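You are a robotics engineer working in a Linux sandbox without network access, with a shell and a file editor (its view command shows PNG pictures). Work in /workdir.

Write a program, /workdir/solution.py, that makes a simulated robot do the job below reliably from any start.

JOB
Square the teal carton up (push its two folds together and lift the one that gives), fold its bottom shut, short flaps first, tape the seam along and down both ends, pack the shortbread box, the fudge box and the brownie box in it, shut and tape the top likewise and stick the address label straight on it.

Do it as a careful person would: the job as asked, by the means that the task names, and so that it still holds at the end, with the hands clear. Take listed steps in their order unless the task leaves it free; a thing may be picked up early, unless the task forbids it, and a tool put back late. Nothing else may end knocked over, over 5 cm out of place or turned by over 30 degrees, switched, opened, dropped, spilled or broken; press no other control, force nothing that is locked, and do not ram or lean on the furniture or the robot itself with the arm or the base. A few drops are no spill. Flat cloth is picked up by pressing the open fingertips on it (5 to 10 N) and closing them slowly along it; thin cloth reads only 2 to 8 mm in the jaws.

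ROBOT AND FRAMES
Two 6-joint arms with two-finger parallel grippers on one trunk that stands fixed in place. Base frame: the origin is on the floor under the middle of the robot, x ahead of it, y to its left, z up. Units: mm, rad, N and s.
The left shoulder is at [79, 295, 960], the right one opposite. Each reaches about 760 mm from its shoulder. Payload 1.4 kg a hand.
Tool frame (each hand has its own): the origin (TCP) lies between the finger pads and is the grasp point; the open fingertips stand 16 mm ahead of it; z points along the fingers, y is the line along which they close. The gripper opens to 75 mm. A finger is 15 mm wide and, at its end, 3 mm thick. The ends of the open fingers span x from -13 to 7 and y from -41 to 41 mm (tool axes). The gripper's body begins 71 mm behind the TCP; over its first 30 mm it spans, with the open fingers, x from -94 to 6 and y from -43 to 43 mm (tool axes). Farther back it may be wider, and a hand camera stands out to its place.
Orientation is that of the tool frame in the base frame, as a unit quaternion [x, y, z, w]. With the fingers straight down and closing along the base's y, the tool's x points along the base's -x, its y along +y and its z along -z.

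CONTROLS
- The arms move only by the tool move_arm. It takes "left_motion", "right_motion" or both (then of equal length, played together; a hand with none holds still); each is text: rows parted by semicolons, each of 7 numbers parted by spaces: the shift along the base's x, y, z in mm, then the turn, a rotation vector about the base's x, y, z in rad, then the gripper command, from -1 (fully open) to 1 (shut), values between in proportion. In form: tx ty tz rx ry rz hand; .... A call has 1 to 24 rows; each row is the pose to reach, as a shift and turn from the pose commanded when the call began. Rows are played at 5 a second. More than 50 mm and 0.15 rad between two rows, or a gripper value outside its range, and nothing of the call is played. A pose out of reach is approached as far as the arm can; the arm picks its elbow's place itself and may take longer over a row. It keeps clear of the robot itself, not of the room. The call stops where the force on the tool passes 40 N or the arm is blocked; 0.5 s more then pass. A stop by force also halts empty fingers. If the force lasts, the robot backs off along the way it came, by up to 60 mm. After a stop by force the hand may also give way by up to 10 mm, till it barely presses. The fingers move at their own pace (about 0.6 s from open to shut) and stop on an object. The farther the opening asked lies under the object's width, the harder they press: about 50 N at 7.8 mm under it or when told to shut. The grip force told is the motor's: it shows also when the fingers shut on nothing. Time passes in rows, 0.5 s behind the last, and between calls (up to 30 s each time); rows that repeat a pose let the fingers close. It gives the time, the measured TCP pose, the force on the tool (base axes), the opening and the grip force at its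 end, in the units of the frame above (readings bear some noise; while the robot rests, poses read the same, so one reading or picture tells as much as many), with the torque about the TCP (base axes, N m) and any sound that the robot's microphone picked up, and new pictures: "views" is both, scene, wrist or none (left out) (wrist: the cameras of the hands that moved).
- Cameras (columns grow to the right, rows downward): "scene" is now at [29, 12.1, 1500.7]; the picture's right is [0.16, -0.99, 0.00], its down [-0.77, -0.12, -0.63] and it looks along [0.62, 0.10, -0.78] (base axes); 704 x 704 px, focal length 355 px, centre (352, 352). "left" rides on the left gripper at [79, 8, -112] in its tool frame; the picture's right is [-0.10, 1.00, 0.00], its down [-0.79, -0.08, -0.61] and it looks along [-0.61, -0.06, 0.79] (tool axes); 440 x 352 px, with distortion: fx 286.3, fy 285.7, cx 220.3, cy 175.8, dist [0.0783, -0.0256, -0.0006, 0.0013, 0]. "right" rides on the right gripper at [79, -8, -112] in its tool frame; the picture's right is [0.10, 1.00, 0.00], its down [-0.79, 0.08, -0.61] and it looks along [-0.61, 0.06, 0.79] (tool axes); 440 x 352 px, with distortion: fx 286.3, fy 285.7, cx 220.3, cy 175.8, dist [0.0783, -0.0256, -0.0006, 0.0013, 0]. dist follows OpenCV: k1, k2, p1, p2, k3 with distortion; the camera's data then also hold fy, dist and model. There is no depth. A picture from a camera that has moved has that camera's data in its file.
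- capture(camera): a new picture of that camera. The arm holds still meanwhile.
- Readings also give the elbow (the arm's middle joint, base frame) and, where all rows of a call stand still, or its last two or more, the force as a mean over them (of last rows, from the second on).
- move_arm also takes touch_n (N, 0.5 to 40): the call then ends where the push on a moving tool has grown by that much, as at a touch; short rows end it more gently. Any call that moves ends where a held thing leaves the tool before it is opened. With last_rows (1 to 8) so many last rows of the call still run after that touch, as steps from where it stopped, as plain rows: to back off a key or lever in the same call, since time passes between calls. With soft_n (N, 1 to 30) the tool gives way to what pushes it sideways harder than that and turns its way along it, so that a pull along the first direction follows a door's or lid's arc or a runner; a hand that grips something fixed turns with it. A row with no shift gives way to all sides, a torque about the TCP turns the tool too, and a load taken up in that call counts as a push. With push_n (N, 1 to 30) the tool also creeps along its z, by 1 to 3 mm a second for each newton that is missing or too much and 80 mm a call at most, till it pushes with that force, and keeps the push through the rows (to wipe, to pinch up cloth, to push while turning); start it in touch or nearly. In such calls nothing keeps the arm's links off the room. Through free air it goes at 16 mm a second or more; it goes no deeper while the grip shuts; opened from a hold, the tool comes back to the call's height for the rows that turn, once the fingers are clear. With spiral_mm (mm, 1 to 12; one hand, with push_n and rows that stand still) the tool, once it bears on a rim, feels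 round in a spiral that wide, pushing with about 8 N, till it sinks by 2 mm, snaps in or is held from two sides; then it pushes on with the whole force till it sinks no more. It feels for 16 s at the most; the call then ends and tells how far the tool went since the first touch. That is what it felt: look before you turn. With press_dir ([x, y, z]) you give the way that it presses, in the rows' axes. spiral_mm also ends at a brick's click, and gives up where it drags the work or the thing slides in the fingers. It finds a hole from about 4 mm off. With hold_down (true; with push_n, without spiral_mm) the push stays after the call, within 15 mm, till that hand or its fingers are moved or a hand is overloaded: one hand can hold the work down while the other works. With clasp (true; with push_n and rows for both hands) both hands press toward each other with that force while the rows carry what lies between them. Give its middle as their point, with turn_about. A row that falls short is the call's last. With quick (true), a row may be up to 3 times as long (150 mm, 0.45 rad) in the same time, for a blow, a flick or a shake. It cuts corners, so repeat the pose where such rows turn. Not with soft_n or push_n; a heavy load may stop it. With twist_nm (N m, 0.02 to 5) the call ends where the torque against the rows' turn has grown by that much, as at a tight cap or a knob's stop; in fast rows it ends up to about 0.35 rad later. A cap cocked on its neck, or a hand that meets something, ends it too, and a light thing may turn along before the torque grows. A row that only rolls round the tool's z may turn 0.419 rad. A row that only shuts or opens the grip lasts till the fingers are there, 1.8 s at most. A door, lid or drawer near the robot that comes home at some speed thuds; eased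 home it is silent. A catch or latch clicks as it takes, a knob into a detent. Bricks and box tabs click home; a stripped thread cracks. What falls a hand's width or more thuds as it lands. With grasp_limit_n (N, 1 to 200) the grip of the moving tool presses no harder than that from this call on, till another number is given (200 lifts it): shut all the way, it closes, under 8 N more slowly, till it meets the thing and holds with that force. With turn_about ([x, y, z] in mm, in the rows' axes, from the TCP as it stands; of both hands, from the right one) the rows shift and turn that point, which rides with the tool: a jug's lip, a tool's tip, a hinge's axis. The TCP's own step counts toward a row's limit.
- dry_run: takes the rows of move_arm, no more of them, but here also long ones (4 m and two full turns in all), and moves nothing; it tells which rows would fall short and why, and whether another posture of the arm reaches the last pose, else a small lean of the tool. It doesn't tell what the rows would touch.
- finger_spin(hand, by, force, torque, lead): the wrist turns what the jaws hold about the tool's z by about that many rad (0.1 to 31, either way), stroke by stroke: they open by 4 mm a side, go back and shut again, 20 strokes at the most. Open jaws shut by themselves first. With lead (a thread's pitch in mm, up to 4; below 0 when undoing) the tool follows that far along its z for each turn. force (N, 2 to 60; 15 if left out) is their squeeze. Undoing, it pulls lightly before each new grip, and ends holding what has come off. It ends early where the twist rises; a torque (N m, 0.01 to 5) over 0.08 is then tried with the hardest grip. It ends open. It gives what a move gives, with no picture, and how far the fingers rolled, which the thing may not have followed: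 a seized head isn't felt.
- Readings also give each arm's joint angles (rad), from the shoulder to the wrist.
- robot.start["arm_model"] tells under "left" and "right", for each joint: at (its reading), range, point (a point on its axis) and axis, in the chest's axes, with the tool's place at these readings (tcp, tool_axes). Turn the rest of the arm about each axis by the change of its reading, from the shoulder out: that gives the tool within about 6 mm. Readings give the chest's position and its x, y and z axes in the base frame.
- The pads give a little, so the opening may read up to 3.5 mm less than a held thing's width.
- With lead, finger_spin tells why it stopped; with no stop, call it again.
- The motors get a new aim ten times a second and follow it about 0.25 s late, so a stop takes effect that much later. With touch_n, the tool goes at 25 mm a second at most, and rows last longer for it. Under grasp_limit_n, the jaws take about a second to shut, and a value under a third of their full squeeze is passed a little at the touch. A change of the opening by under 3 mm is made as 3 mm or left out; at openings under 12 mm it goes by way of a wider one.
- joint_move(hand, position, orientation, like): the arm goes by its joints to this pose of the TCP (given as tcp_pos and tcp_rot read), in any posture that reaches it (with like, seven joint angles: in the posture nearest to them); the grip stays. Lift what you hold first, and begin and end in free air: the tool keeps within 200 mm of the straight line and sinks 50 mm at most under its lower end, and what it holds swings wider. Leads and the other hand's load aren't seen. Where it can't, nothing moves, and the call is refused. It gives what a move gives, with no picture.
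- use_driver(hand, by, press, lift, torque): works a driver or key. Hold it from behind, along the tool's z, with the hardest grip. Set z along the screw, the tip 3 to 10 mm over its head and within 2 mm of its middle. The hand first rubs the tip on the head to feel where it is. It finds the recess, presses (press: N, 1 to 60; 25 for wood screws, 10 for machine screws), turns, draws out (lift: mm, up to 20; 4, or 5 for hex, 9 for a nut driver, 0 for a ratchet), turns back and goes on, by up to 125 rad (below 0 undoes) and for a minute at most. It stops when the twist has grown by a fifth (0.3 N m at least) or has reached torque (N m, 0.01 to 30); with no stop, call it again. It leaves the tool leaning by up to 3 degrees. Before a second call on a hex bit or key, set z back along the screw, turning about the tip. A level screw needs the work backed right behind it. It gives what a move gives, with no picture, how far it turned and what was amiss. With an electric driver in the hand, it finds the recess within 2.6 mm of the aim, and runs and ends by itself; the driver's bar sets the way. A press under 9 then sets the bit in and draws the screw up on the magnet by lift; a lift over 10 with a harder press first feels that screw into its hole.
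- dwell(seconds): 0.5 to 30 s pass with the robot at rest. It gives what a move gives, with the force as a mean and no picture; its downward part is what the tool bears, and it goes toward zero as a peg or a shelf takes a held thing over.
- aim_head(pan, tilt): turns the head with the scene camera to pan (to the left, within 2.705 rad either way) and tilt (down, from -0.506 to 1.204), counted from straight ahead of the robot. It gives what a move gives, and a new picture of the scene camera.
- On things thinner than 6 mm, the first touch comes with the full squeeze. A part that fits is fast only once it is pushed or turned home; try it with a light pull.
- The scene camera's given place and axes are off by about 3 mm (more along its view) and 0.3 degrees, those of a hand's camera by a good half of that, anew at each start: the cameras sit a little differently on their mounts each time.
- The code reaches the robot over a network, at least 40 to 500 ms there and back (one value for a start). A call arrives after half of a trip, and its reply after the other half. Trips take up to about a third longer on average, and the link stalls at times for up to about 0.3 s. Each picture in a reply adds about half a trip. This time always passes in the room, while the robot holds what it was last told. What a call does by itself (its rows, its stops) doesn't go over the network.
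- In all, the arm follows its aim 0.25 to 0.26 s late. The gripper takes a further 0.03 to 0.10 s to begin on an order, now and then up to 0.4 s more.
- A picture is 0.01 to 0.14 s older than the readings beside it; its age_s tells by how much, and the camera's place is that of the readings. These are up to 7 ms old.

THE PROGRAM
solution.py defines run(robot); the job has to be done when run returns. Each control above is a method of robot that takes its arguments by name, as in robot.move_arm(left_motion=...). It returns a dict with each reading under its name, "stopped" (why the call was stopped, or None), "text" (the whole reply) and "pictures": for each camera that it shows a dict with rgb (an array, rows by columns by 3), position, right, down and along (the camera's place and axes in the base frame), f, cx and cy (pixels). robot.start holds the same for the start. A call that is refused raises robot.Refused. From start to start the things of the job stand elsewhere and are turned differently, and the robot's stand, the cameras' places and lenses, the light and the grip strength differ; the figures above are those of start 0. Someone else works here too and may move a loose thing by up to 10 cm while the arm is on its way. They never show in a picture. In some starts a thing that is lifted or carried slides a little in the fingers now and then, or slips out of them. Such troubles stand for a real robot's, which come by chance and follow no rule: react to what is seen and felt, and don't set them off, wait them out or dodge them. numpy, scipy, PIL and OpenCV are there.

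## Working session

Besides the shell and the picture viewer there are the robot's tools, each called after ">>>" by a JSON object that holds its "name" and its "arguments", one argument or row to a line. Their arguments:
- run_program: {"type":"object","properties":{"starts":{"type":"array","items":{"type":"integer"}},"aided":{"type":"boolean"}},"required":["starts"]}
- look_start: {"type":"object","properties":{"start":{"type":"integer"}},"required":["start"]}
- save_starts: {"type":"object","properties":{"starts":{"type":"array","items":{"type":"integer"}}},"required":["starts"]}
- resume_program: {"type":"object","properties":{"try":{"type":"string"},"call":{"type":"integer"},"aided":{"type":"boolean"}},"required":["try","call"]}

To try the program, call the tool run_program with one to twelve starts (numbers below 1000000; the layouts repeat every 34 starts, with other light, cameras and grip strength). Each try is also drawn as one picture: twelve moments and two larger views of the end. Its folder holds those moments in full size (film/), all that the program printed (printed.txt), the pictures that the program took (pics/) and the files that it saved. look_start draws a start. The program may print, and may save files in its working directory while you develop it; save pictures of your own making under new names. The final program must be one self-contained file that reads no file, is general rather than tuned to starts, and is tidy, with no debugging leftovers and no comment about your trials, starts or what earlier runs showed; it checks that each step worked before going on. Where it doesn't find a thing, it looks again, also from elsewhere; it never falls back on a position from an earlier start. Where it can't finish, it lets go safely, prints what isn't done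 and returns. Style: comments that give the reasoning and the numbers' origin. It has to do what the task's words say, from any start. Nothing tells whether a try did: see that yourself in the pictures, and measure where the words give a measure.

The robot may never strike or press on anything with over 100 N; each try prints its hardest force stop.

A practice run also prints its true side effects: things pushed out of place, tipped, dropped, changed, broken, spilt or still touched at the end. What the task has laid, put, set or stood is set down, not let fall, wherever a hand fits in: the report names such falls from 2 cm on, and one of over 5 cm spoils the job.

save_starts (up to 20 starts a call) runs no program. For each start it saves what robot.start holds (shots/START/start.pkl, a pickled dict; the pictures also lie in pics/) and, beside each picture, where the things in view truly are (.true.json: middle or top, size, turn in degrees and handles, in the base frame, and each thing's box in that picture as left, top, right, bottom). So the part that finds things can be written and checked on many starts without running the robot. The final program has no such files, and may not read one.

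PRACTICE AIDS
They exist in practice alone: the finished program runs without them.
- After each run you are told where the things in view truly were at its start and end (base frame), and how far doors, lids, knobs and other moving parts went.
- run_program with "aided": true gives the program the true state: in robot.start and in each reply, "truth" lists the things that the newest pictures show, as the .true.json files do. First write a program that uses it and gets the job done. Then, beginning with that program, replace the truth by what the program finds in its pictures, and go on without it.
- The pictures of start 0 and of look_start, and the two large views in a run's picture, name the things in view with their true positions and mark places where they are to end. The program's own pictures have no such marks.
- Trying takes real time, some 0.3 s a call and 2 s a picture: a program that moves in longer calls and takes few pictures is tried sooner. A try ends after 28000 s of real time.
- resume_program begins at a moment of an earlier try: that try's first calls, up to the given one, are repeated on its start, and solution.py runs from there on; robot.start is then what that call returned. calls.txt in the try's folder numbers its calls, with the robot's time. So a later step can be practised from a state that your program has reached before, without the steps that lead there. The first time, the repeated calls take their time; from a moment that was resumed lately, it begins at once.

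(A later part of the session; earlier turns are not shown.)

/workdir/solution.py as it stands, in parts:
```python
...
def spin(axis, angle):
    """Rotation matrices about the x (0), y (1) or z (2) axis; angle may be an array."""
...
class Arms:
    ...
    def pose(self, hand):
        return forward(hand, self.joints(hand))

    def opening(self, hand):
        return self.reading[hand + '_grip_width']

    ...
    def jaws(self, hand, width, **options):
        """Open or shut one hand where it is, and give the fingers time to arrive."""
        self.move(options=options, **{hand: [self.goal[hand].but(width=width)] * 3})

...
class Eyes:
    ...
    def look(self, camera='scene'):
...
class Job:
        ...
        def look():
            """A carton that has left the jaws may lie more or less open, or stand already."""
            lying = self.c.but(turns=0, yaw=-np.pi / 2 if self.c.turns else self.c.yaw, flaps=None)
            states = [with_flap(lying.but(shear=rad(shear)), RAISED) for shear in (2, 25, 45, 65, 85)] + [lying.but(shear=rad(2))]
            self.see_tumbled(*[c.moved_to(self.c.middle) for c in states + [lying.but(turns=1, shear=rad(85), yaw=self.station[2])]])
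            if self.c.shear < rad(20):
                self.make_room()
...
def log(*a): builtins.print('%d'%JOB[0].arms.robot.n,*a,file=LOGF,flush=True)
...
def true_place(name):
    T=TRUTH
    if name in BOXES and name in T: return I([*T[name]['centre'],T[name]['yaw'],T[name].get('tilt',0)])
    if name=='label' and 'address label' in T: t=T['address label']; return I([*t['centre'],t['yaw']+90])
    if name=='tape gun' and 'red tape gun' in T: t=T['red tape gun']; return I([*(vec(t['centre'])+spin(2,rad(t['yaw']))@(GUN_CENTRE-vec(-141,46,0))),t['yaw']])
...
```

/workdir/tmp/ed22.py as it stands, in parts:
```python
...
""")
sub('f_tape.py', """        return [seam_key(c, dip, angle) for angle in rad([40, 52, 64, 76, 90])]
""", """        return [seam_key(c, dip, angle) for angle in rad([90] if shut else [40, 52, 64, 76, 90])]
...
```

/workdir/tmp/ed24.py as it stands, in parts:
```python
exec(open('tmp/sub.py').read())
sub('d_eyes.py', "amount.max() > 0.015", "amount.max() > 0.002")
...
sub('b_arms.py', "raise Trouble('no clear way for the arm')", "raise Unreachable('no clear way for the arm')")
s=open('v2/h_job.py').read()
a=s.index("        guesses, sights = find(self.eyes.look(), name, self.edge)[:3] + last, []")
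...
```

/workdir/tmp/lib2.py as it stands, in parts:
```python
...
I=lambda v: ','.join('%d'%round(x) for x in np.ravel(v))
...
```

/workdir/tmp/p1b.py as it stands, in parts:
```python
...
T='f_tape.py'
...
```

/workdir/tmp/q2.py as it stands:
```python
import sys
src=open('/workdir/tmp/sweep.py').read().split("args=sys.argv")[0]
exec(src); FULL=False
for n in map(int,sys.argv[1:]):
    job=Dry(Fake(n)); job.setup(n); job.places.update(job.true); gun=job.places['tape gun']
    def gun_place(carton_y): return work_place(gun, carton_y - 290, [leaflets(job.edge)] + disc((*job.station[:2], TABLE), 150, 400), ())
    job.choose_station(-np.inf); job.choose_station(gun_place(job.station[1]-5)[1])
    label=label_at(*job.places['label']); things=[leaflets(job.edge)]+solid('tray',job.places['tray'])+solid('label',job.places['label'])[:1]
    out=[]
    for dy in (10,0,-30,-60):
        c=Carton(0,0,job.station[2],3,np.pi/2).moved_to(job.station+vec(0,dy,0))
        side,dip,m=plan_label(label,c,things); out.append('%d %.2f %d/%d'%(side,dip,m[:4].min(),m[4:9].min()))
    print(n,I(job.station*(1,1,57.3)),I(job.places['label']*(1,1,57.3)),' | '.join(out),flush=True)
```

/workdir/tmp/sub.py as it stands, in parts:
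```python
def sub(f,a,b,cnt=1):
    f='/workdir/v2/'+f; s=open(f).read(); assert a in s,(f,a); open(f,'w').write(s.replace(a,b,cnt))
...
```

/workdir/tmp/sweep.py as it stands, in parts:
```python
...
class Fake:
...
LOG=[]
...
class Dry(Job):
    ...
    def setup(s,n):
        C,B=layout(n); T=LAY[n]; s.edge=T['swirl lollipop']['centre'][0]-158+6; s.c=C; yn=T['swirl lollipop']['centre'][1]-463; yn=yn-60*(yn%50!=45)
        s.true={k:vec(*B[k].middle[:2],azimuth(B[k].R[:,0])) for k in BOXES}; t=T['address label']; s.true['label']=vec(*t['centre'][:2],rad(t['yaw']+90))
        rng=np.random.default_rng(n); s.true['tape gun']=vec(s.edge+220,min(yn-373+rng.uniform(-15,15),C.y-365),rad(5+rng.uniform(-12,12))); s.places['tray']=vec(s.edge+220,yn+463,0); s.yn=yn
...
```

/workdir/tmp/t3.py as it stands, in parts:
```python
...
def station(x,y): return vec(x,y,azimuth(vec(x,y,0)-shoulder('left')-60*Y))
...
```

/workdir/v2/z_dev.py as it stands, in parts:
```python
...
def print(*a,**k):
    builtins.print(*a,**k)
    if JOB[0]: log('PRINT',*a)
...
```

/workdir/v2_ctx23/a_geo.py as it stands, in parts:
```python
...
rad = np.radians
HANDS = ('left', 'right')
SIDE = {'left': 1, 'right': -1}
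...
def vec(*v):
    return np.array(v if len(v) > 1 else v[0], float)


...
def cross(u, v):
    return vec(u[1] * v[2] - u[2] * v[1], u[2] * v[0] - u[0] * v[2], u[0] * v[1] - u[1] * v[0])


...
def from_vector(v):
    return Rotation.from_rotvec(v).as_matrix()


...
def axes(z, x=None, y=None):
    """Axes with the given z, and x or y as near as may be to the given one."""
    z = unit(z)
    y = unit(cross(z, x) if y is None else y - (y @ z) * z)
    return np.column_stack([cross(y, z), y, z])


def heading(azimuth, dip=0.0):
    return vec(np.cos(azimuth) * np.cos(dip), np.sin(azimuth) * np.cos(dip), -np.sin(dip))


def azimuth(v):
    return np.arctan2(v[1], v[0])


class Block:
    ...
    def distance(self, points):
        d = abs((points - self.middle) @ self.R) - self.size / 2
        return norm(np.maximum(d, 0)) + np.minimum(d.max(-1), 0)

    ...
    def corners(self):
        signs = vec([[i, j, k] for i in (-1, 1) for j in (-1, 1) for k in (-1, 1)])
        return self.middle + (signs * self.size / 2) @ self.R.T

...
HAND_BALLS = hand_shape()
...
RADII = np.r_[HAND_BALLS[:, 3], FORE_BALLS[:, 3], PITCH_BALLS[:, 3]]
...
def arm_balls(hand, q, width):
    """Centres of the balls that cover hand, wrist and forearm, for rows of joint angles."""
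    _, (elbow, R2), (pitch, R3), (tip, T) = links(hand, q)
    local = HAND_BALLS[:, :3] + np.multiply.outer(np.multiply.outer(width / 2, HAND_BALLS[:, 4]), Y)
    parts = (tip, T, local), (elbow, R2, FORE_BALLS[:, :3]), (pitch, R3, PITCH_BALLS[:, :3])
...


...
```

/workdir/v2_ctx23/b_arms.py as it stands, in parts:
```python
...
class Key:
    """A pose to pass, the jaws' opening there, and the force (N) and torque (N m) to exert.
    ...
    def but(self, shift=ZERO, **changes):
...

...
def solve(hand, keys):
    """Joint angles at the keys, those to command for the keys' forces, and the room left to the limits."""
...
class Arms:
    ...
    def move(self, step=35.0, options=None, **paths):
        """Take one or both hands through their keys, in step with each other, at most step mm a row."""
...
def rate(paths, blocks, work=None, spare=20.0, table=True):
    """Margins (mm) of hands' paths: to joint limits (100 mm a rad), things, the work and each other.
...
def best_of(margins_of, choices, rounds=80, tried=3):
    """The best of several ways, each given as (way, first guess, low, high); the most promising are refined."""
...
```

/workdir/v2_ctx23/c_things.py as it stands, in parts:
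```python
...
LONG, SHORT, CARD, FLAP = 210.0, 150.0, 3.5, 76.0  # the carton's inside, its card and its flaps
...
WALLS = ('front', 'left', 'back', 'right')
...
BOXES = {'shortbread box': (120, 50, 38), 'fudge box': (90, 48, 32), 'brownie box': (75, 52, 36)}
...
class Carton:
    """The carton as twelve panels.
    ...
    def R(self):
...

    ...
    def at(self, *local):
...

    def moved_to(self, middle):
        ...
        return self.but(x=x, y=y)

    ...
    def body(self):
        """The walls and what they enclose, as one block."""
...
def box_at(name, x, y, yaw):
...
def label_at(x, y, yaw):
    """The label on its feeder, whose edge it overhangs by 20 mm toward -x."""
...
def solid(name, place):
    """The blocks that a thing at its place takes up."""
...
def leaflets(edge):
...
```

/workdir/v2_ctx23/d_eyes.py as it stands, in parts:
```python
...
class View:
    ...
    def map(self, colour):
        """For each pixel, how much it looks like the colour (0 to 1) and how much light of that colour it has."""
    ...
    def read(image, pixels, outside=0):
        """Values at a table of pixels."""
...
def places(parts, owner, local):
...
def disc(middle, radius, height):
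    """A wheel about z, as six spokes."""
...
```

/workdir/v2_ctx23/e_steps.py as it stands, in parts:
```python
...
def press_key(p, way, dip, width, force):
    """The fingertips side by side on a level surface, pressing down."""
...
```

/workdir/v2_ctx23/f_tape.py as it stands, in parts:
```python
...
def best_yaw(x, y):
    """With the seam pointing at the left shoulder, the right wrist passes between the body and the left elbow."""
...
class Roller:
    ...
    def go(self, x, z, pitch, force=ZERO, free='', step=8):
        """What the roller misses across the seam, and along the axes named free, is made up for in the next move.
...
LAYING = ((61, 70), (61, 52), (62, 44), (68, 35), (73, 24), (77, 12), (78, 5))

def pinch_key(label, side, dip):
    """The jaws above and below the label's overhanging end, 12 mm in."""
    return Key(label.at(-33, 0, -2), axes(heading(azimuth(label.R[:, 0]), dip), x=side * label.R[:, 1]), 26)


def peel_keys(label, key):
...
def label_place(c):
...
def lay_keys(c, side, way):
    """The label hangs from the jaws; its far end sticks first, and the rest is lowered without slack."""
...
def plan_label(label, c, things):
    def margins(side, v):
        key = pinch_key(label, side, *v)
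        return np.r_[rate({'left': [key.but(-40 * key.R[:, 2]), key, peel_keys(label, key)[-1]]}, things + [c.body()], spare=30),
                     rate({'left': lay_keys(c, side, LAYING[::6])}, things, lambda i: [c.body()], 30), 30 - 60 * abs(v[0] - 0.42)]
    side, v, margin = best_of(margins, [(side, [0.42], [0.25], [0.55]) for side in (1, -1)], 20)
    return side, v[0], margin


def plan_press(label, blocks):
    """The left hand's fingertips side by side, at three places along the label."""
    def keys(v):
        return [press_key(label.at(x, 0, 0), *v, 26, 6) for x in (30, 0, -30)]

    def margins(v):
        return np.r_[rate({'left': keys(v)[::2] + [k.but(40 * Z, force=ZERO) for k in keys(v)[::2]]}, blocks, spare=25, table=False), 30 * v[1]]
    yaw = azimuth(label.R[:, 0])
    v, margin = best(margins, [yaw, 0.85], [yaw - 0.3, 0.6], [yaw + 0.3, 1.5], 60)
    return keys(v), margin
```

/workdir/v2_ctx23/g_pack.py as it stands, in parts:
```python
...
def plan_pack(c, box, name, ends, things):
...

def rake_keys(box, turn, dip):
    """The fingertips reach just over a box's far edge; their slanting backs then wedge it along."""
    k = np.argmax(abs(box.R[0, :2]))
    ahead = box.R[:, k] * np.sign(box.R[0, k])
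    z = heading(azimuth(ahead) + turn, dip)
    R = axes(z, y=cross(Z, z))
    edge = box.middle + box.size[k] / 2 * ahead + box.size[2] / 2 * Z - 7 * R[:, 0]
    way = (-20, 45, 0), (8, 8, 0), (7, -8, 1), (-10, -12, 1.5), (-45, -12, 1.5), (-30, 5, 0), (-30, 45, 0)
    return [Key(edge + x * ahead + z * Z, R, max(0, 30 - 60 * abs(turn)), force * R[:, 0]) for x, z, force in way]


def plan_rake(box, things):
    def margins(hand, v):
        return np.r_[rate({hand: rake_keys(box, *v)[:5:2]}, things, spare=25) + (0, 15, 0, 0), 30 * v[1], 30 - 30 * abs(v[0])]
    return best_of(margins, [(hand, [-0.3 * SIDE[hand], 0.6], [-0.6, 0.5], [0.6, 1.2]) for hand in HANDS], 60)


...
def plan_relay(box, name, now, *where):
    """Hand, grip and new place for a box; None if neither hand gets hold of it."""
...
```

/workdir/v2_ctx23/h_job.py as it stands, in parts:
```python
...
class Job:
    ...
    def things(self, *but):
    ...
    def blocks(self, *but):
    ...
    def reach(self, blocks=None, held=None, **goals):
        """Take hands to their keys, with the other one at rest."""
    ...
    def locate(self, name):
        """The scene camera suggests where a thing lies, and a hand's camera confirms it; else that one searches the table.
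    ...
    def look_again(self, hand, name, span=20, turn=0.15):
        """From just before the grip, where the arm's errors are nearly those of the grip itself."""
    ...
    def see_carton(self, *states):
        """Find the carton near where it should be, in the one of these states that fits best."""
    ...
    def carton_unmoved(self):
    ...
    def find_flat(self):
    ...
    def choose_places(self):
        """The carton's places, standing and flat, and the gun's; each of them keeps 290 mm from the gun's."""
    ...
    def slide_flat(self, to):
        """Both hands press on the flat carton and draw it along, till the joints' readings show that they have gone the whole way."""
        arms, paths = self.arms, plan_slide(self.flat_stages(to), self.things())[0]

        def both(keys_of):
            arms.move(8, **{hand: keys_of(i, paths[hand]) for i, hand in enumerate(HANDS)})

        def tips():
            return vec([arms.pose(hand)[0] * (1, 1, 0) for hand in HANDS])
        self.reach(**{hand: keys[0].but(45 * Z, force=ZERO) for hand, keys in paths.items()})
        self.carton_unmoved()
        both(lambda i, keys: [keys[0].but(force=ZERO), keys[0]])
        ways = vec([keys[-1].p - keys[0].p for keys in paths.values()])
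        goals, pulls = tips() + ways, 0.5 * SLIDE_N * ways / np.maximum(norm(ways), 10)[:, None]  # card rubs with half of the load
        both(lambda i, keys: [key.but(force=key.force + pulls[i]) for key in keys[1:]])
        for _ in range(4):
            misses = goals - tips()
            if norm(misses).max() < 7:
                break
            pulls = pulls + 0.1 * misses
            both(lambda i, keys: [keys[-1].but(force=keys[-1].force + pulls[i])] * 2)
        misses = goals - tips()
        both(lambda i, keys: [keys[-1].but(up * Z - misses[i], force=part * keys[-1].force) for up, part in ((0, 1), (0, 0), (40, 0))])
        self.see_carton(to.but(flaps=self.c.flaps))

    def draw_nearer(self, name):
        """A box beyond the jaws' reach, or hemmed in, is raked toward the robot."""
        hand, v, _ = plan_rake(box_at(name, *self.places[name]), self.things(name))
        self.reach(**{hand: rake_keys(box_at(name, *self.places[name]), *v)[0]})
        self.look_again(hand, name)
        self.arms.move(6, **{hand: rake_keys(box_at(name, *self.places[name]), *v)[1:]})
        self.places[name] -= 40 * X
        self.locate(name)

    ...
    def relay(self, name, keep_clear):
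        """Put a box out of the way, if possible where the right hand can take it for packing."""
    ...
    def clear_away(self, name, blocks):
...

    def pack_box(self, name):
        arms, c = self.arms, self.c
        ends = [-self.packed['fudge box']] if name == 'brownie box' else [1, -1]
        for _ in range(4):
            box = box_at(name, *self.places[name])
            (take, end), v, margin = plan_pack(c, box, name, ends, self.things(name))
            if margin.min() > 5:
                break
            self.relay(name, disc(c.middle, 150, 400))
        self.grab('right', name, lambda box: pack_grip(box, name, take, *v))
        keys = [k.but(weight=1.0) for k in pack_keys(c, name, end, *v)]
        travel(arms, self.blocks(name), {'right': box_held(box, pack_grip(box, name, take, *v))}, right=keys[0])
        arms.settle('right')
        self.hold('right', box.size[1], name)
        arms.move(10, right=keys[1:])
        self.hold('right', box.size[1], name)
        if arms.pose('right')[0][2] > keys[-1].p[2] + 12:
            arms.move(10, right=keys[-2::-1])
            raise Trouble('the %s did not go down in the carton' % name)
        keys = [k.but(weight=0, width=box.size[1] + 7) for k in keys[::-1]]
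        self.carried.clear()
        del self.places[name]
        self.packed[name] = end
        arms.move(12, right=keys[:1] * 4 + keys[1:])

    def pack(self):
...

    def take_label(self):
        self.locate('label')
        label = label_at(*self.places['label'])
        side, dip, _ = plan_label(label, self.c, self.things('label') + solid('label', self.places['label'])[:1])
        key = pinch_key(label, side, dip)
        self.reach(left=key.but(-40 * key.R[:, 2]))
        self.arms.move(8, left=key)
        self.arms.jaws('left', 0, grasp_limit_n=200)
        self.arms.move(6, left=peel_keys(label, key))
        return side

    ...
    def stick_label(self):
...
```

```bash
cd /workdir; python3 - <<'E'
exec(open('tmp/sub.py').read())
sub('g_pack.py','''def rake_keys(box, turn, dip):
    """The fingertips reach just over a box's far edge; their slanting backs then wedge it along."""''','''def rake_keys(box, turn, dip, aside):
    """The fingertips reach just over a box's far edge; their slanting backs then wedge it along.

    Where the middle of that edge is too far off they go aside, and the box turns as it comes.
    """''')
sub('g_pack.py',"edge = box.middle + box.size[k] / 2 * ahead + box.size[2] / 2 * Z - 7 * R[:, 0]","edge = box.middle + box.size[k] / 2 * ahead + aside * cross(Z, ahead) + box.size[2] / 2 * Z - 7 * R[:, 0]")
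sub('g_pack.py','''def plan_rake(box, things):
    def margins(hand, v):
        return np.r_[rate({hand: rake_keys(box, *v)[:5:2]}, things, spare=25) + (0, 15, 0, 0), 30 * v[1], 30 - 30 * abs(v[0])]
    return best_of(margins, [(hand, [-0.3 * SIDE[hand], 0.6], [-0.6, 0.5], [0.6, 1.2]) for hand in HANDS], 60)''','''def plan_rake(box, things, hands=HANDS):
    def margins(hand, v):
        room = rate({hand: rake_keys(box, *v)[:5]}, things, spare=25) + (0, 15, 0, 0)
        return np.r_[room, 30 * v[1], 30 - 30 * abs(v[0]), 32 - abs(v[2])]
    return best_of(margins, [(hand, [-0.3 * SIDE[hand], 0.6, 0], [-0.6, 0.5, -25], [0.6, 1.2, 25]) for hand in hands], 90)''')
sub('h_job.py','''        self.look_again(hand, name)
        self.arms.move(6, **{hand: rake_keys(box_at(name, *self.places[name]), *v)[1:]})''','''        self.look_again(hand, name)
        box = box_at(name, *self.places[name])
        self.arms.move(6, **{hand: rake_keys(box, *plan_rake(box, self.things(name), [hand])[1])})''')
E
cat > tmp/q4.py <<'E'
import sys
src=open('/workdir/tmp/sweep.py').read().split("args=sys.argv")[0]
exec(src); FULL=False
job=Dry(Fake(0)); job.setup(0); job.places.update(job.true); job.find_flat(); job.choose_places()
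print({k:I(v*(1,1,57.3)) for k,v in job.places.items()},job.station,job.corner)
job.c=Carton(0,0,job.station[2],3,np.pi/2).moved_to(job.station)
name='shortbread box'
for yaw in (0,40,80,120):
    job.places['brownie box']=vec(412,125,rad(yaw)); job.places[name][:2]=407,251; job.places['fudge box'][:2]=555,188
    box=box_at(name,*job.places[name]); kc=disc(job.c.middle,150,400)
    for b in (job.blocks(name),job.blocks(*BOXES)):
        t=time.time(); r=plan_relay(box,name,b,b,job.corner,kc); print(yaw,r and (int(r[0]),r[1],I(r[4].middle),int(57.3*azimuth(r[4].R[:,0]))),'%.1fs'%(time.time()-t))
E
cat tmp/lib2.py | head -20; OMP_NUM_THREADS=1 python3 tmp/q4.py
```

```text
import pickle,numpy as np,glob,time
np.set_printoptions(precision=2,suppress=True,linewidth=170)
exec(''.join(open(f).read() for f in sorted(glob.glob('/workdir/v2/[a-h]_*.py'))))
LAY=pickle.load(open('/workdir/tmp/layouts.pkl','rb'))
I=lambda v: ','.join('%d'%round(x) for x in np.ravel(v))
def layout(n):
    T=LAY[n]; t=T.get('teal carton')
    if t: c=np.array(t['centre'][:2]); yaw=t['yaw']
    else:
        k=[k for k in T if k.startswith('teal carton') and 'axis' in T[k] and 'flap' in k and ('front' in k or 'back' in k or 'left' in k)]
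        t=T[k[0]]; ax=np.array(t['axis'][:2]); ax=ax if ax[1]<0 else -ax; yaw=np.degrees(np.arctan2(ax[1],ax[0])); a=ax/np.linalg.norm(ax); U=np.array([-a[1],a[0]])
        c=np.array(t['centre'][:2])-a*{'front':0,'back':150,'left':-30}[k[0].split()[2]]-U*(1 if 'top' in k[0] else -1)*(85 if 'left' in k[0] else 89)
    C=Carton(*c,rad(yaw)); B={}
    for k in('shortbread box','fudge box','brownie box'): t=T[k]; B[k]=Block(t['centre'],spin(2,rad(t['yaw'])),t['size'])
    t=T['address label']; R=spin(2,rad(t['yaw'])); B['feeder']=Block(vec(*t['centre'][:2],777)+R@vec(0,38,0),R,(120,118,75))
    g=T.get('red tape gun',{'centre':list(C.at(373,29,0)[:2])+[769],'yaw':yaw+95}); R=spin(2,rad(g['yaw'])); c=vec(g['centre'])
    B['roll']=Block(c+R@vec(28,12,0),R,(110,110,58)); B['handle']=Block(c+R@vec(-94,-17,0),R,(120,22,32)); B['nose']=Block(c+R@vec(110,-30,0),R,(90,60,58))
    B['leaflet']=Block((max(C.x+314,B['brownie box'].middle[0]+110),C.y-25,873),np.eye(3),(60,400,266))
    return C,B
{'tray': '566,408,0', 'shortbread box': '407,251,3', 'fudge box': '555,188,-115', 'brownie box': '649,81,11', 'label': '687,233,-25', 'tape gun': '566,-424,-1'} [ 491.  -130.    -0.8] [ 346.   -523.89]
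0 (86, 'right', '416,-344,759', 0) 3.4s
0 (86, 'right', '416,-344,759', 0) 6.1s
40 (86, 'right', '416,-344,759', 0) 3.2s
40 (86, 'right', '416,-344,759', 0) 6.5s
80 (75, 'right', '416,-344,759', 0) 3.3s
80 (86, 'right', '416,-344,759', 0) 5.8s
120 (85, 'right', '416,-344,759', 0) 3.3s
120 (86, 'right', '416,-344,759', 0) 5.9s
```

```bash
cd /workdir; sed -i "s/^name='shortbread box'/name='shortbread box'; job.places['tape gun']=job.gun_work; print(job.gun_work)/" tmp/q4.py;  OMP_NUM_THREADS=1 python3 tmp/q4.py; cat runs/127_start306/printed.txt; ls runs/127_start306/pics | grep scene.png | tail -12
```

```text
{'tray': '566,408,0', 'shortbread box': '407,251,3', 'fudge box': '555,188,-115', 'brownie box': '649,81,11', 'label': '687,233,-25', 'tape gun': '566,-424,-1'} [ 491.  -130.    -0.8] [ 346.   -523.89]
[ 496.   -453.89    0.89]
0 (72, 'right', '376,-384,759', -80) 3.4s
0 (83, 'left', '436,96,759', -20) 5.9s
40 (72, 'right', '376,-384,759', -80) 3.0s
40 (83, 'left', '436,96,759', -20) 5.8s
80 (62, 'right', '376,-384,759', -80) 3.0s
80 (83, 'left', '436,96,759', -20) 5.8s
120 (72, 'right', '376,-384,759', -80) 3.1s
120 (83, 'left', '436,96,759', -20) 5.5s
trying again: a pose is out of the right arm's reach
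trying again: a pose is out of the right arm's reach
trying again: a pose is out of the right arm's reach
stopped: a pose is out of the right arm's reach
not done: pack the boxes, fold the top, tape the top, put the tape gun back, stick the label on
328_scene.png
336_scene.png
342_scene.png
345_scene.png
352_scene.png
358_scene.png
398_scene.png
399_scene.png
441_scene.png
442_scene.png
484_scene.png
485_scene.png
```

```bash
cd /workdir; python3 - <<'E'
exec(open('tmp/sub.py').read())
sub('h_job.py','''        for _ in range(4):
            box = box_at(name, *self.places[name])
            (take, end), v, margin = plan_pack(c, box, name, ends, self.things(name))
            if margin.min() > 5:
                break
            self.relay(name, disc(c.middle, 150, 400))
''','''        for turn in range(5):
            box = box_at(name, *self.places[name])
            (take, end), v, margin = plan_pack(c, box, name, ends, self.things(name))
            if margin.min() > 5 or turn == 4:
                break
            self.hand_over(name, turn > 0)
''')
sub('h_job.py','''    def pack_box(self, name):''','''    def hand_over(self, name, crowded):
        """A box is laid where the right hand can take it. If no free place would do, the other boxes first make way at the best one."""
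        blocks, keep_clear = self.blocks(*BOXES), disc(self.c.middle, 150, 400)
        plan = crowded and plan_relay(box_at(name, *self.places[name]), name, blocks, blocks, self.corner, keep_clear)
        for other in BOXES:
            if plan and other != name and other in self.places:
                self.clear_away(other, keep_clear + disc(plan[-1].middle, 95, 200))
        self.relay(name, keep_clear)

    def pack_box(self, name):''')
sub('f_tape.py',"[(side, [0.42], [0.25], [0.55]) for side in (1, -1)], 20)","[(side, [0.42], [0.25], [0.75]) for side in (1, -1)], 30)")
sub('f_tape.py',"30 - 60 * abs(v[0] - 0.42)]","30 - 60 * abs(v[0] - 0.42)]")
E
cat >> tmp/q4.py <<'E'
E
cat > tmp/q5.py <<'E'
import sys
src=open('/workdir/tmp/sweep.py').read().split("args=sys.argv")[0]
exec(src); FULL=False
for yaw in map(int,sys.argv[1:]):
    LOG.clear()
    job=Dry(Fake(0)); job.setup(0); job.places.update(job.true); job.find_flat(); job.choose_places(); job.places['tape gun']=job.gun_work
    job.c=Carton(0,0,job.station[2],3,np.pi/2).moved_to(job.station)
    job.places['brownie box']=vec(412,125,rad(yaw)); job.places['shortbread box'][:2]=407,268
    try: job.pack(); e='ok'
    except Trouble as t: e=t
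    print(yaw,LOG,e,flush=True)
E
export OMP_NUM_THREADS=1; (python3 tmp/q5.py 0 80 > tmp/o1.txt &  python3 tmp/q2.py 31 23 32 0 1 5 6 20 > tmp/o2.txt; wait); cat tmp/o1.txt tmp/o2.txt
```

```text
0 [('swin', 30), ('pry', 18), ('pack', -124), ('rela', 'sR>376,-384:68'), ('pack', 22), ('pack', -68), ('rela', 'fR>396,-324:66'), ('pack', 22), ('pack', -3), ('rela', 'bR>416,96:90'), ('pack', 20)] ok
80 [('swin', 30), ('pry', 18), ('pack', -124), ('rela', 'sR>376,-384:68'), ('pack', 22), ('pack', -68), ('rela', 'fR>396,-324:65'), ('pack', 22), ('pack', -46), ('rela', 'bR>416,96:89'), ('pack', 20)] ok
31 475,-135,-47 614,56,20 1 0.75 -8/21 | 1 0.75 -2/21 | 1 0.70 10/21 | 1 0.63 11/21
23 491,-135,-46 661,76,7 1 0.68 10/21 | 1 0.65 10/21 | 1 0.47 13/21 | 1 0.47 13/21
32 475,-135,-47 587,122,4 1 0.45 8/21 | 1 0.50 12/21 | 1 0.50 12/21 | 1 0.50 12/21
0 491,-130,-46 687,233,-25 1 0.64 11/21 | 1 0.64 11/21 | 1 0.64 11/21 | 1 0.64 11/21
1 475,-135,-47 589,118,-4 1 0.54 12/21 | 1 0.54 12/21 | 1 0.54 12/21 | 1 0.54 12/21
5 491,-135,-46 649,80,-20 1 0.54 12/21 | 1 0.54 12/21 | 1 0.54 12/21 | 1 0.54 12/21
6 475,-135,-47 593,95,0 -1 0.50 12/21 | -1 0.43 13/21 | 1 0.38 14/21 | 1 0.38 14/21
20 452,-181,-52 505,171,-4 1 0.54 12/21 | 1 0.54 12/21 | 1 0.54 12/21 | 1 0.54 12/21
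```

```bash
cd /workdir; python3 - <<'E'
exec(open('tmp/sub.py').read())
sub('f_tape.py',"[(side, [0.42], [0.25], [0.75]) for side in (1, -1)], 30)","[(side, [0.42], [0.25], [0.62]) for side in (1, -1)], 30)")
sub('f_tape.py','''def plan_press(label, blocks):''','''def shove_keys(c, far):
    """The open fingertips push the shut carton along, one on each side of the tape on its left end."""
    along = c.R[:, 0]
    wall = c.middle - (LONG / 2 + CARD + 5) * along
    return [press_key(wall + way * along + up * Z, c.yaw, 0.7, 70, 0) for way, up in ((-35, 30), (-25, 0), (far, 0), (far - 40, 0))]


def plan_press(label, blocks):''')
sub('h_job.py','''    def take_label(self):
        self.locate('label')
        label = label_at(*self.places['label'])
        side, dip, _ = plan_label(label, self.c, self.things('label') + solid('label', self.places['label'])[:1])
''','''    def shove(self):
        """Push the carton lengthwise, as far as it is free to go."""
        c, things = self.c, self.things()
        for far in (75, 50, 30):
            to = c.moved_to(c.middle + far * c.R[:, 0])
            if min(b.distance(to.body().corners()).min() for b in things) > 12:
                keys = shove_keys(c, far)
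                self.reach(left=keys[0])
                self.carton_unmoved()
                self.arms.move(10, left=keys[1:])
                self.see_carton(to)
                break

    def take_label(self):
        self.locate('label')
        label, things = label_at(*self.places['label']), self.things('label') + solid('label', self.places['label'])[:1]
        side, dip, margin = plan_label(label, self.c, things)
        if margin.min() < 3:  # the carton stands in line with the feeder, and the hand would lie on it
            self.shove()
            side, dip, _ = plan_label(label, self.c, things)
''')
E
cat > tmp/q6.py <<'E'
import sys
src=open('/workdir/tmp/sweep.py').read().split("args=sys.argv")[0]
exec(src); FULL=False
for n in map(int,sys.argv[1:]):
  for off in ((0,0),(12,12),(-12,12),(0,-15)):
    LOG.clear()
    job=Dry(Fake(n)); job.setup(n); job.places.update(job.true); job.find_flat(); job.choose_places()
    for b in BOXES: del job.places[b]
    job.c=Carton(0,0,job.station[2],3,np.pi/2,{(e,w):np.pi/2 for e in (1,-1) for w in WALLS}).moved_to(job.station+vec(*off,0))
    m=I(rate({'left':shove_keys(job.c,75)},job.things()))
    try: job.stick_label(); e='ok'
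    except Trouble as t: e=t
    print(n,off,m,LOG,I(job.c.middle),e,flush=True)
E
export OMP_NUM_THREADS=1; (python3 tmp/q6.py 31 23  > tmp/o1.txt &  python3 tmp/q6.py 32 0 > tmp/o2.txt; wait); cat tmp/o1.txt tmp/o2.txt
```

```text
31 (0, 0) 79,70,72,125 [('swin', 28), ('pry', 15), ('labe', -5), ('labe', -5), ('pres', 3)] 526,-190,792 ok
31 (12, 12) 79,70,72,125 [('swin', 28), ('pry', 15), ('labe', -12), ('labe', -11)] 538,-178,792 a pose is out of the left arm's reach
31 (-12, 12) 71,63,72,125 [('swin', 28), ('pry', 15), ('labe', -4), ('labe', -4), ('pres', 18)] 514,-178,792 ok
31 (0, -15) 84,70,72,125 [('swin', 28), ('pry', 15), ('labe', 2), ('labe', -5), ('pres', -15)] 526,-205,792 a pose is out of the left arm's reach
23 (0, 0) 84,70,72,125 [('swin', 30), ('pry', 15), ('labe', 7), ('pres', 22)] 491,-135,792 ok
23 (12, 12) 84,70,72,125 [('swin', 30), ('pry', 15), ('labe', 2), ('labe', 9), ('pres', -13)] 555,-177,792 a pose is out of the left arm's reach
23 (-12, 12) 76,70,72,125 [('swin', 30), ('pry', 15), ('labe', 7), ('pres', 24)] 479,-123,792 ok
23 (0, -15) 89,70,72,125 [('swin', 30), ('pry', 15), ('labe', 11), ('pres', 21)] 491,-150,792 ok
32 (0, 0) 79,70,72,125 [('swin', 29), ('pry', 15), ('labe', 12), ('pres', 24)] 475,-135,792 ok
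32 (12, 12) 79,70,72,125 [('swin', 29), ('pry', 15), ('labe', 4), ('pres', 24)] 487,-123,792 ok
32 (-12, 12) 71,63,72,125 [('swin', 29), ('pry', 15), ('labe', 8), ('pres', 25)] 463,-123,792 ok
32 (0, -15) 84,70,72,125 [('swin', 29), ('pry', 15), ('labe', 12), ('pres', 22)] 475,-150,792 ok
0 (0, 0) 82,70,72,125 [('swin', 30), ('pry', 18), ('labe', 9), ('pres', 23)] 491,-130,792 ok
0 (12, 12) 82,70,72,125 [('swin', 30), ('pry', 18), ('labe', 9), ('pres', 23)] 503,-118,792 ok
0 (-12, 12) 75,70,72,125 [('swin', 30), ('pry', 18), ('labe', 9), ('pres', 25)] 479,-118,792 ok
0 (0, -15) 87,70,72,125 [('swin', 30), ('pry', 18), ('labe', 9), ('pres', 22)] 491,-145,792 ok
```

```bash
cd /workdir; cat > tmp/q7.py <<'E'
import sys
src=open('/workdir/tmp/sweep.py').read().split("args=sys.argv")[0]
exec(src); FULL=False
job=Dry(Fake(31)); job.setup(31); job.places.update(job.true)
label=label_at(*job.places['label']); things=[leaflets(job.edge)]+solid('tray',job.places['tray'])+solid('label',job.places['label'])[:1]
def C(x,y): return Carton(0,0,best_yaw(x,y),3,np.pi/2).moved_to(vec(x,y))
for y in (-120,-135,-155,-175,-190,-205):
    row=[]
    for x in (440,460,475,490):
        c=C(x,y); side,dip,m=plan_label(label,c,things); row.append('%d %.2f %3d/%3d/%3d'%(side,dip,m[:4].min(),m[4:9].min(),plan_press(label_place(c),things)[1].min()))
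    print(y,' | '.join(row),flush=True)
c=C(475,-135)
for side in (1,-1):
  for dip in (0.55,0.65):
    for skew in (0,-0.15,-0.3):
      for off in (0,12):
        key=Key(label.at(-33, off, -2), axes(heading(azimuth(label.R[:, 0])+skew, dip), x=side * label.R[:, 1]), 26)
        keys=[key.but(-40 * key.R[:, 2]), key, peel_keys(label, key)[-1]]
        b=arm_balls('left',solve('left',keys)[0],vec([26,26,0])); d=c.body().distance(b)-RADII; i=np.unravel_index(d.argmin(),d.shape)
        print(side,dip,skew,off,I(rate({'left':keys},things+[c.body()],spare=30)),i[0],I(HAND_BALLS[i[1]]) if i[1]<len(HAND_BALLS) else i[1]-len(HAND_BALLS))
E
OMP_NUM_THREADS=1 python3 tmp/q7.py
```

```text
-120 1 0.62   2/ 21/ 27 | 1 0.62  -4/ 21/ 26 | 1 0.62 -15/ 21/ 25 | -1 0.35 -12/ 21/ 24
-135 1 0.62   2/ 21/ 26 | 1 0.62   2/ 21/ 25 | 1 0.62  -5/ 21/ 24 | 1 0.62 -16/ 21/ 22
-155 1 0.62   8/ 21/ 24 | 1 0.62   2/ 21/ 23 | 1 0.62   2/ 21/ 22 | 1 0.62  -3/ 21/ 21
-175 1 0.56  12/ 21/ 23 | 1 0.62   6/ 21/ 22 | 1 0.62   2/ 21/ 20 | 1 0.62   2/ 21/ 19
-190 1 0.44  13/ 21/ 22 | 1 0.61  11/ 21/ 20 | 1 0.62   5/ 21/ 19 | 1 0.62   2/ 21/ 18
-205 1 0.42  13/ 21/ 20 | 1 0.52  12/ 21/ 19 | 1 0.62  10/ 21/ 18 | 1 0.62   4/ 21/ 18
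1 0.55 0 0 63,-7,80,125 1 -87,-34,-86,12,0
1 0.55 0 12 64,-7,80,125 0 -70,-34,-86,12,0
1 0.55 -0.15 0 73,-10,79,125 1 -87,-34,-86,12,0
1 0.55 -0.15 12 74,-6,79,125 1 -87,-34,-86,12,0
1 0.55 -0.3 0 86,-12,79,125 1 -87,-34,-86,12,0
1 0.55 -0.3 12 86,-7,79,125 1 -87,-34,-86,12,0
1 0.65 0 0 72,-5,84,125 1 -87,-34,-86,12,0
1 0.65 0 12 73,0,84,125 1 -87,-34,-86,12,0
1 0.65 -0.15 0 81,-8,84,125 1 -87,-34,-86,12,0
1 0.65 -0.15 12 82,-3,84,125 1 -87,-34,-86,12,0
1 0.65 -0.3 0 92,-5,84,125 1 -87,-34,-86,12,0
1 0.65 -0.3 12 93,-2,84,125 1 -87,-34,-86,12,0
-1 0.55 0 0 -29,-2,80,125 0 -3,34,-86,12,0
-1 0.55 0 12 -27,7,80,125 0 -3,34,-86,12,0
-1 0.55 -0.15 0 -17,11,77,125 0 -3,34,-86,12,0
-1 0.55 -0.15 12 -15,11,77,125 1 85,8,-134,17,0
-1 0.55 -0.3 0 -8,11,75,125 1 85,8,-134,17,0
-1 0.55 -0.3 12 -7,11,75,125 1 85,8,-134,17,0
-1 0.65 0 0 -34,10,84,125 0 -3,34,-86,12,0
-1 0.65 0 12 -32,11,84,125 0 -3,34,-86,12,0
-1 0.65 -0.15 0 -23,10,82,125 0 -3,34,-86,12,0
-1 0.65 -0.15 12 -21,10,82,125 0 -3,34,-86,12,0
-1 0.65 -0.3 0 -15,9,79,125 0 -3,34,-86,12,0
-1 0.65 -0.3 12 -14,9,79,125 1 85,8,-134,17,0
```

```bash
cd /workdir; cp v2_ctx23/f_tape.py v2/f_tape.py; python3 - <<'E'
exec(open('tmp/sub.py').read())
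s=open('v2/h_job.py').read()
a=s.index("    def shove(self):"); b=s.index("        self.reach(left=key.but(-40 * key.R[:, 2]))")
s=s[:a]+'''    def take_label(self):
        self.locate('label')
        label = label_at(*self.places['label'])
        side, v, _ = plan_label(label, self.c, self.things('label') + solid('label', self.places['label'])[:1])
        key = pinch_key(label, side, *v)
'''+s[b:]
open('v2/h_job.py','w').write(s)
sub('f_tape.py','''def pinch_key(label, side, dip):
    """The jaws above and below the label's overhanging end, 12 mm in."""
    return Key(label.at(-33, 0, -2), axes(heading(azimuth(label.R[:, 0]), dip), x=side * label.R[:, 1]), 26)''','''def pinch_key(label, side, dip, twist):
    """The jaws above and below the label's overhanging end, 12 mm in. A twist about its length lifts the hand's wide side off the carton."""
    R = axes(heading(azimuth(label.R[:, 0]), dip), x=side * label.R[:, 1])
    return Key(label.at(-33, 0, -2), from_vector(twist * label.R[:, 0]) @ R, 26)''')
sub('f_tape.py','''30 - 60 * abs(v[0] - 0.42)]
    side, v, margin = best_of(margins, [(side, [0.42], [0.25], [0.55]) for side in (1, -1)], 20)
    return side, v[0], margin''','''30 - 60 * abs(v - (0.42, 0))]
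    return best_of(margins, [(side, [0.42, 0], [0.25, -0.3], [0.55, 0.3]) for side in (1, -1)], 50)''')
E
grep -n "def plan_label" -A8 v2/f_tape.py
cat > tmp/q6.py <<'E'
import sys
src=open('/workdir/tmp/sweep.py').read().split("args=sys.argv")[0]
exec(src); FULL=False
for n in map(int,sys.argv[1:]):
  job=Dry(Fake(n)); job.setup(n); job.places.update(job.true); job.find_flat(); job.choose_places()
  label=label_at(*job.places['label']); things=[leaflets(job.edge)]+solid('tray',job.places['tray'])+solid('label',job.places['label'])[:1]
  for off in ((0,0),(12,12),(-12,12),(0,-15)):
    c=Carton(0,0,job.station[2],3,np.pi/2).moved_to(job.station+vec(*off,0))
    r=plan_label(label,c,things); print(n,off,r[0],r[1],I(r[2]),flush=True)
E
export OMP_NUM_THREADS=1; (python3 tmp/q6.py 31 23 6 28 > tmp/o1.txt &  python3 tmp/q6.py 32 0 1 14 > tmp/o2.txt; wait); cat tmp/o1.txt tmp/o2.txt
```

```text
235:def plan_label(label, c, things):
236-    def margins(side, v):
237-        key = pinch_key(label, side, *v)
238-        return np.r_[rate({'left': [key.but(-40 * key.R[:, 2]), key, peel_keys(label, key)[-1]]}, things + [c.body()], spare=30),
239-                     rate({'left': lay_keys(c, side, LAYING[::6])}, things, lambda i: [c.body()], 30), 30 - 60 * abs(v - (0.42, 0))]
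240-    return best_of(margins, [(side, [0.42, 0], [0.25, -0.3], [0.55, 0.3]) for side in (1, -1)], 50)
241-
242-
243-def plan_press(label, blocks):
31 (0, 0) 1 [ 0.55 -0.29] 74,-2,78,125,58,50,121,22,125,22,13
31 (12, 12) 1 [ 0.55 -0.3 ] 75,-8,78,125,56,58,121,22,125,22,12
31 (-12, 12) 1 [ 0.55 -0.29] 74,-1,78,125,58,49,121,22,125,22,13
31 (0, -15) 1 [ 0.55 -0.3 ] 75,5,78,125,59,46,121,22,125,22,12
23 (0, 0) 1 [ 0.55 -0.11] 94,9,79,125,57,55,121,22,125,22,23
23 (12, 12) 1 [ 0.55 -0.13] 95,4,79,125,56,63,121,22,125,22,22
23 (-12, 12) 1 [ 0.55 -0.11] 94,9,79,125,58,54,121,22,125,22,23
23 (0, -15) 1 [ 0.55 -0.03] 90,12,80,125,58,51,121,22,125,22,28
6 (0, 0) -1 [ 0.42 -0.01] 26,14,74,125,50,71,121,22,125,30,30
6 (12, 12) -1 [0.44 0.  ] 25,13,75,125,52,71,121,22,125,29,30
6 (-12, 12) -1 [ 0.51 -0.02] 21,12,77,125,50,71,121,22,125,24,29
6 (0, -15) 1 [0.37 0.  ] 68,14,71,125,59,46,121,22,125,27,30
28 (0, 0) 1 [ 0.4  -0.11] 66,13,72,125,58,50,121,22,125,29,23
28 (12, 12) 1 [ 0.4  -0.14] 67,13,72,125,56,58,121,22,125,29,22
28 (-12, 12) -1 [0.27 0.06] 20,15,62,125,50,71,121,22,125,21,26
28 (0, -15) 1 [0.38 0.  ] 60,14,72,125,59,46,121,22,125,28,30
32 (0, 0) 1 [0.42 0.08] 76,13,69,125,58,50,121,22,125,30,25
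32 (12, 12) 1 [ 0.52 -0.08] 90,6,78,125,56,58,121,22,125,24,25
32 (-12, 12) 1 [ 0.55 -0.06] 92,11,79,125,58,49,121,22,125,22,27
32 (0, -15) 1 [0.42 0.08] 76,13,69,125,59,46,121,22,125,30,25
0 (0, 0) 1 [0.55 0.11] 18,8,75,125,57,56,121,22,125,22,23
0 (12, 12) 1 [0.55 0.11] 18,8,75,125,56,63,121,22,125,22,23
0 (-12, 12) 1 [0.55 0.11] 18,8,75,125,58,55,121,22,125,22,23
0 (0, -15) 1 [0.55 0.11] 18,8,75,125,58,52,121,22,125,22,23
1 (0, 0) 1 [0.42 0.17] 58,12,61,125,58,50,121,22,125,30,20
1 (12, 12) 1 [0.48 0.07] 69,12,74,125,56,58,121,22,125,26,26
1 (-12, 12) 1 [0.42 0.17] 58,12,61,125,58,49,121,22,125,30,20
1 (0, -15) 1 [0.42 0.17] 58,12,61,125,59,46,121,22,125,30,20
14 (0, 0) 1 [0.38 0.  ] 64,14,72,125,58,50,121,22,125,28,30
14 (12, 12) 1 [0.4 0. ] 68,14,73,125,56,58,121,22,125,29,30
14 (-12, 12) -1 [0.34 0.04] 29,14,68,125,50,71,121,22,125,25,28
14 (0, -15) 1 [0.38 0.  ] 64,14,72,125,59,46,121,22,125,28,30
```

```bash
cd /workdir; cat > tmp/q7.py <<'E'
import sys
src=open('/workdir/tmp/sweep.py').read().split("args=sys.argv")[0]
exec(src); FULL=False
job=Dry(Fake(31)); job.setup(31); job.places.update(job.true)
label=label_at(*job.places['label']); things=[leaflets(job.edge)]+solid('tray',job.places['tray'])+solid('label',job.places['label'])[:1]
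def C(x,y): return Carton(0,0,best_yaw(x,y),3,np.pi/2).moved_to(vec(x,y))
for dip in (0.55,0.65,0.75):
    for tw in (0,-0.2,-0.4):
        key=pinch_key(label,1,dip,tw); keys=[key.but(-40 * key.R[:, 2]), key, peel_keys(label, key)[-1]]
        b=arm_balls('left',solve('left',keys)[0],vec([26,26,0])); row=[]
        for c in (C(487,-123),C(475,-135),C(475,-160),C(475,-190)):
            d=c.body().distance(b)-RADII; i=np.unravel_index(d.argmin(),d.shape)
            row.append('%3d %d %-18s'%(d.min(),i[0],I(HAND_BALLS[i[1]]) if i[1]<len(HAND_BALLS) else i[1]-len(HAND_BALLS)))
        print(dip,tw,I(rate({'left':keys},things,spare=30)),*row)
E
OMP_NUM_THREADS=1 python3 tmp/q7.py; grep -n "STATION =" -B3 -A12 v2/e_steps.py
```

```text
0.55 0 63,12,80,125 -23 1 -87,-34,-86,12,0    -6 1 -87,-34,-86,12,0    -6 0 -87,-34,-86,12,0    -3 0 -87,-34,-86,12,0  
0.55 -0.2 71,11,79,125 -13 1 -70,-34,-86,12,0    -4 1 -87,-34,-86,12,0     3 0 -37,-34,-86,12,0    12 0 -87,-34,-86,12,0  
0.55 -0.4 78,9,78,125  -4 0 -3,-34,-86,12,0      0 0 -20,-34,-86,12,0     9 0 -37,-34,-86,12,0    23 0 -70,-34,-86,12,0  
0.65 0 72,11,84,125 -18 1 -87,-34,-86,12,0    -4 1 -87,-34,-86,12,0     5 0 -87,-34,-86,12,0     8 0 -87,-34,-86,12,0  
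0.65 -0.2 80,10,83,125  -5 1 -70,-34,-86,12,0     2 1 -87,-34,-86,12,0    15 1 -87,-34,-86,12,0    24 0 -70,-34,-86,12,0  
0.65 -0.4 88,8,82,125   3 1 -53,-34,-86,12,0    12 0 -20,-34,-86,12,0    22 0 -37,-34,-86,12,0    36 0 -70,-34,-86,12,0  
0.75 0 52,10,89,125  -9 1 -87,-34,-86,12,0    -2 1 -87,-34,-86,12,0    13 1 -87,-34,-86,12,0    21 0 -87,-34,-86,12,0  
0.75 -0.2 90,8,88,125   3 1 -53,-34,-86,12,0    10 1 -87,-34,-86,12,0    22 1 -87,-34,-86,12,0    37 0 -70,-34,-86,12,0  
0.75 -0.4 99,7,86,125  12 1 -37,-34,-86,12,0    23 1 -70,-34,-86,12,0    35 1 -87,-34,-86,12,0    48 1 -87,-34,-86,12,0  
```

```bash
cd /workdir; python3 - <<'E'
exec(open('tmp/sub.py').read())
sub('f_tape.py',''', 30 - 60 * abs(v - (0.42, 0))]
    return best_of(margins, [(side, [0.42, 0], [0.25, -0.3], [0.55, 0.3]) for side in (1, -1)], 50)''',''', 30 - abs(v - (0.42, 0)) * (60, 40)]
    for dip, twist in ((0.55, 0), (0.72, 0.4)):
        plan = best_of(margins, [(side, [0.42, 0], [0.25, -twist], [dip, twist]) for side in (1, -1)], 60)
        if plan[2].min() > 6:
            break
    return plan''')
E
export OMP_NUM_THREADS=1; (python3 tmp/q6.py 31 6 > tmp/o1.txt &  python3 tmp/q6.py 23 0 > tmp/o2.txt; wait); cat tmp/o1.txt tmp/o2.txt
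cat > tmp/xlab.py <<'E'

def labeltest(job):
    job.locate('label')
    label=label_at(*job.places['label'])
    c=Carton(0,0,job.station[2],3,np.pi/2).moved_to(job.station)
    side,v,_=plan_label(label,c,job.things('label')+solid('label',job.places['label'])[:1])
    if v[0]<0.6: side,v=1,(0.72,-0.4)
    key=pinch_key(label,side,*v); log('LAB side',side,'dip',v)
    def L(tag):
        job.eyes.look('left'); g=job.arms.goal['left']; log('LAB',tag,I(label.R.T@(job.arms.pose('left')[0]-label.middle)),job.arms.opening('left'),true_place('label'))
    job.reach(left=key.but(-40*key.R[:,2]))
    job.arms.move(8,left=key); L('in')
    job.arms.jaws('left',0,grasp_limit_n=200); L('shut')
    job.arms.move(6,left=peel_keys(label,key)); L('peeled')
    keys=lay_keys(c,side,LAYING)
    job.reach(held={'left': vec([[0, 0, z, 25] for z in (25, 60)])}, left=keys[0])
    job.eyes.look(); t=TRUTH.get('address label'); log('LAB end',t and I(spin(2,-c.yaw)@(vec(t['centre'])-job.arms.pose('left')[0])),true_place('label'),'want yaw',int(np.degrees(c.yaw)))
_steps=Job.steps
Job.steps=lambda s:_steps(s)[:2]+[('lab',lambda:labeltest(s))]
E
tmp/mk.sh 3 "" tmp/xlab.py; python3 -c "
import solution"
```

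```text
31 (0, 0) 1 [ 0.63 -0.31] 83,9,82,125,58,50,121,22,125,17,17
31 (12, 12) 1 [ 0.72 -0.35] 94,7,85,125,56,58,121,22,125,12,16
31 (-12, 12) 1 [ 0.63 -0.3 ] 83,8,82,125,58,49,121,22,125,17,18
31 (0, -15) 1 [ 0.63 -0.22] 80,10,82,125,59,46,121,22,125,17,21
6 (0, 0) -1 [0.43 0.  ] 26,13,74,125,50,71,121,22,125,30,30
6 (12, 12) -1 [0.44 0.  ] 25,13,75,125,52,71,121,22,125,29,30
6 (-12, 12) -1 [0.53 0.  ] 22,12,79,125,50,71,121,22,125,24,30
6 (0, -15) 1 [0.38 0.  ] 69,14,71,125,59,46,121,22,125,27,30
23 (0, 0) 1 [ 0.64 -0.05] 96,11,84,125,57,55,121,22,125,17,28
23 (12, 12) 1 [ 0.61 -0.12] 99,11,82,125,56,63,121,22,125,19,25
23 (-12, 12) 1 [ 0.58 -0.09] 94,10,81,125,58,54,121,22,125,21,27
23 (0, -15) 1 [0.55 0.  ] 88,10,80,125,58,51,121,22,125,22,30
0 (0, 0) 1 [0.59 0.1 ] 18,11,78,125,57,56,121,22,125,20,26
0 (12, 12) 1 [0.59 0.1 ] 18,11,78,125,56,63,121,22,125,20,26
0 (-12, 12) 1 [0.59 0.1 ] 18,11,78,125,58,55,121,22,125,20,26
0 (0, -15) 1 [0.59 0.1 ] 18,11,78,125,58,52,121,22,125,20,26
```

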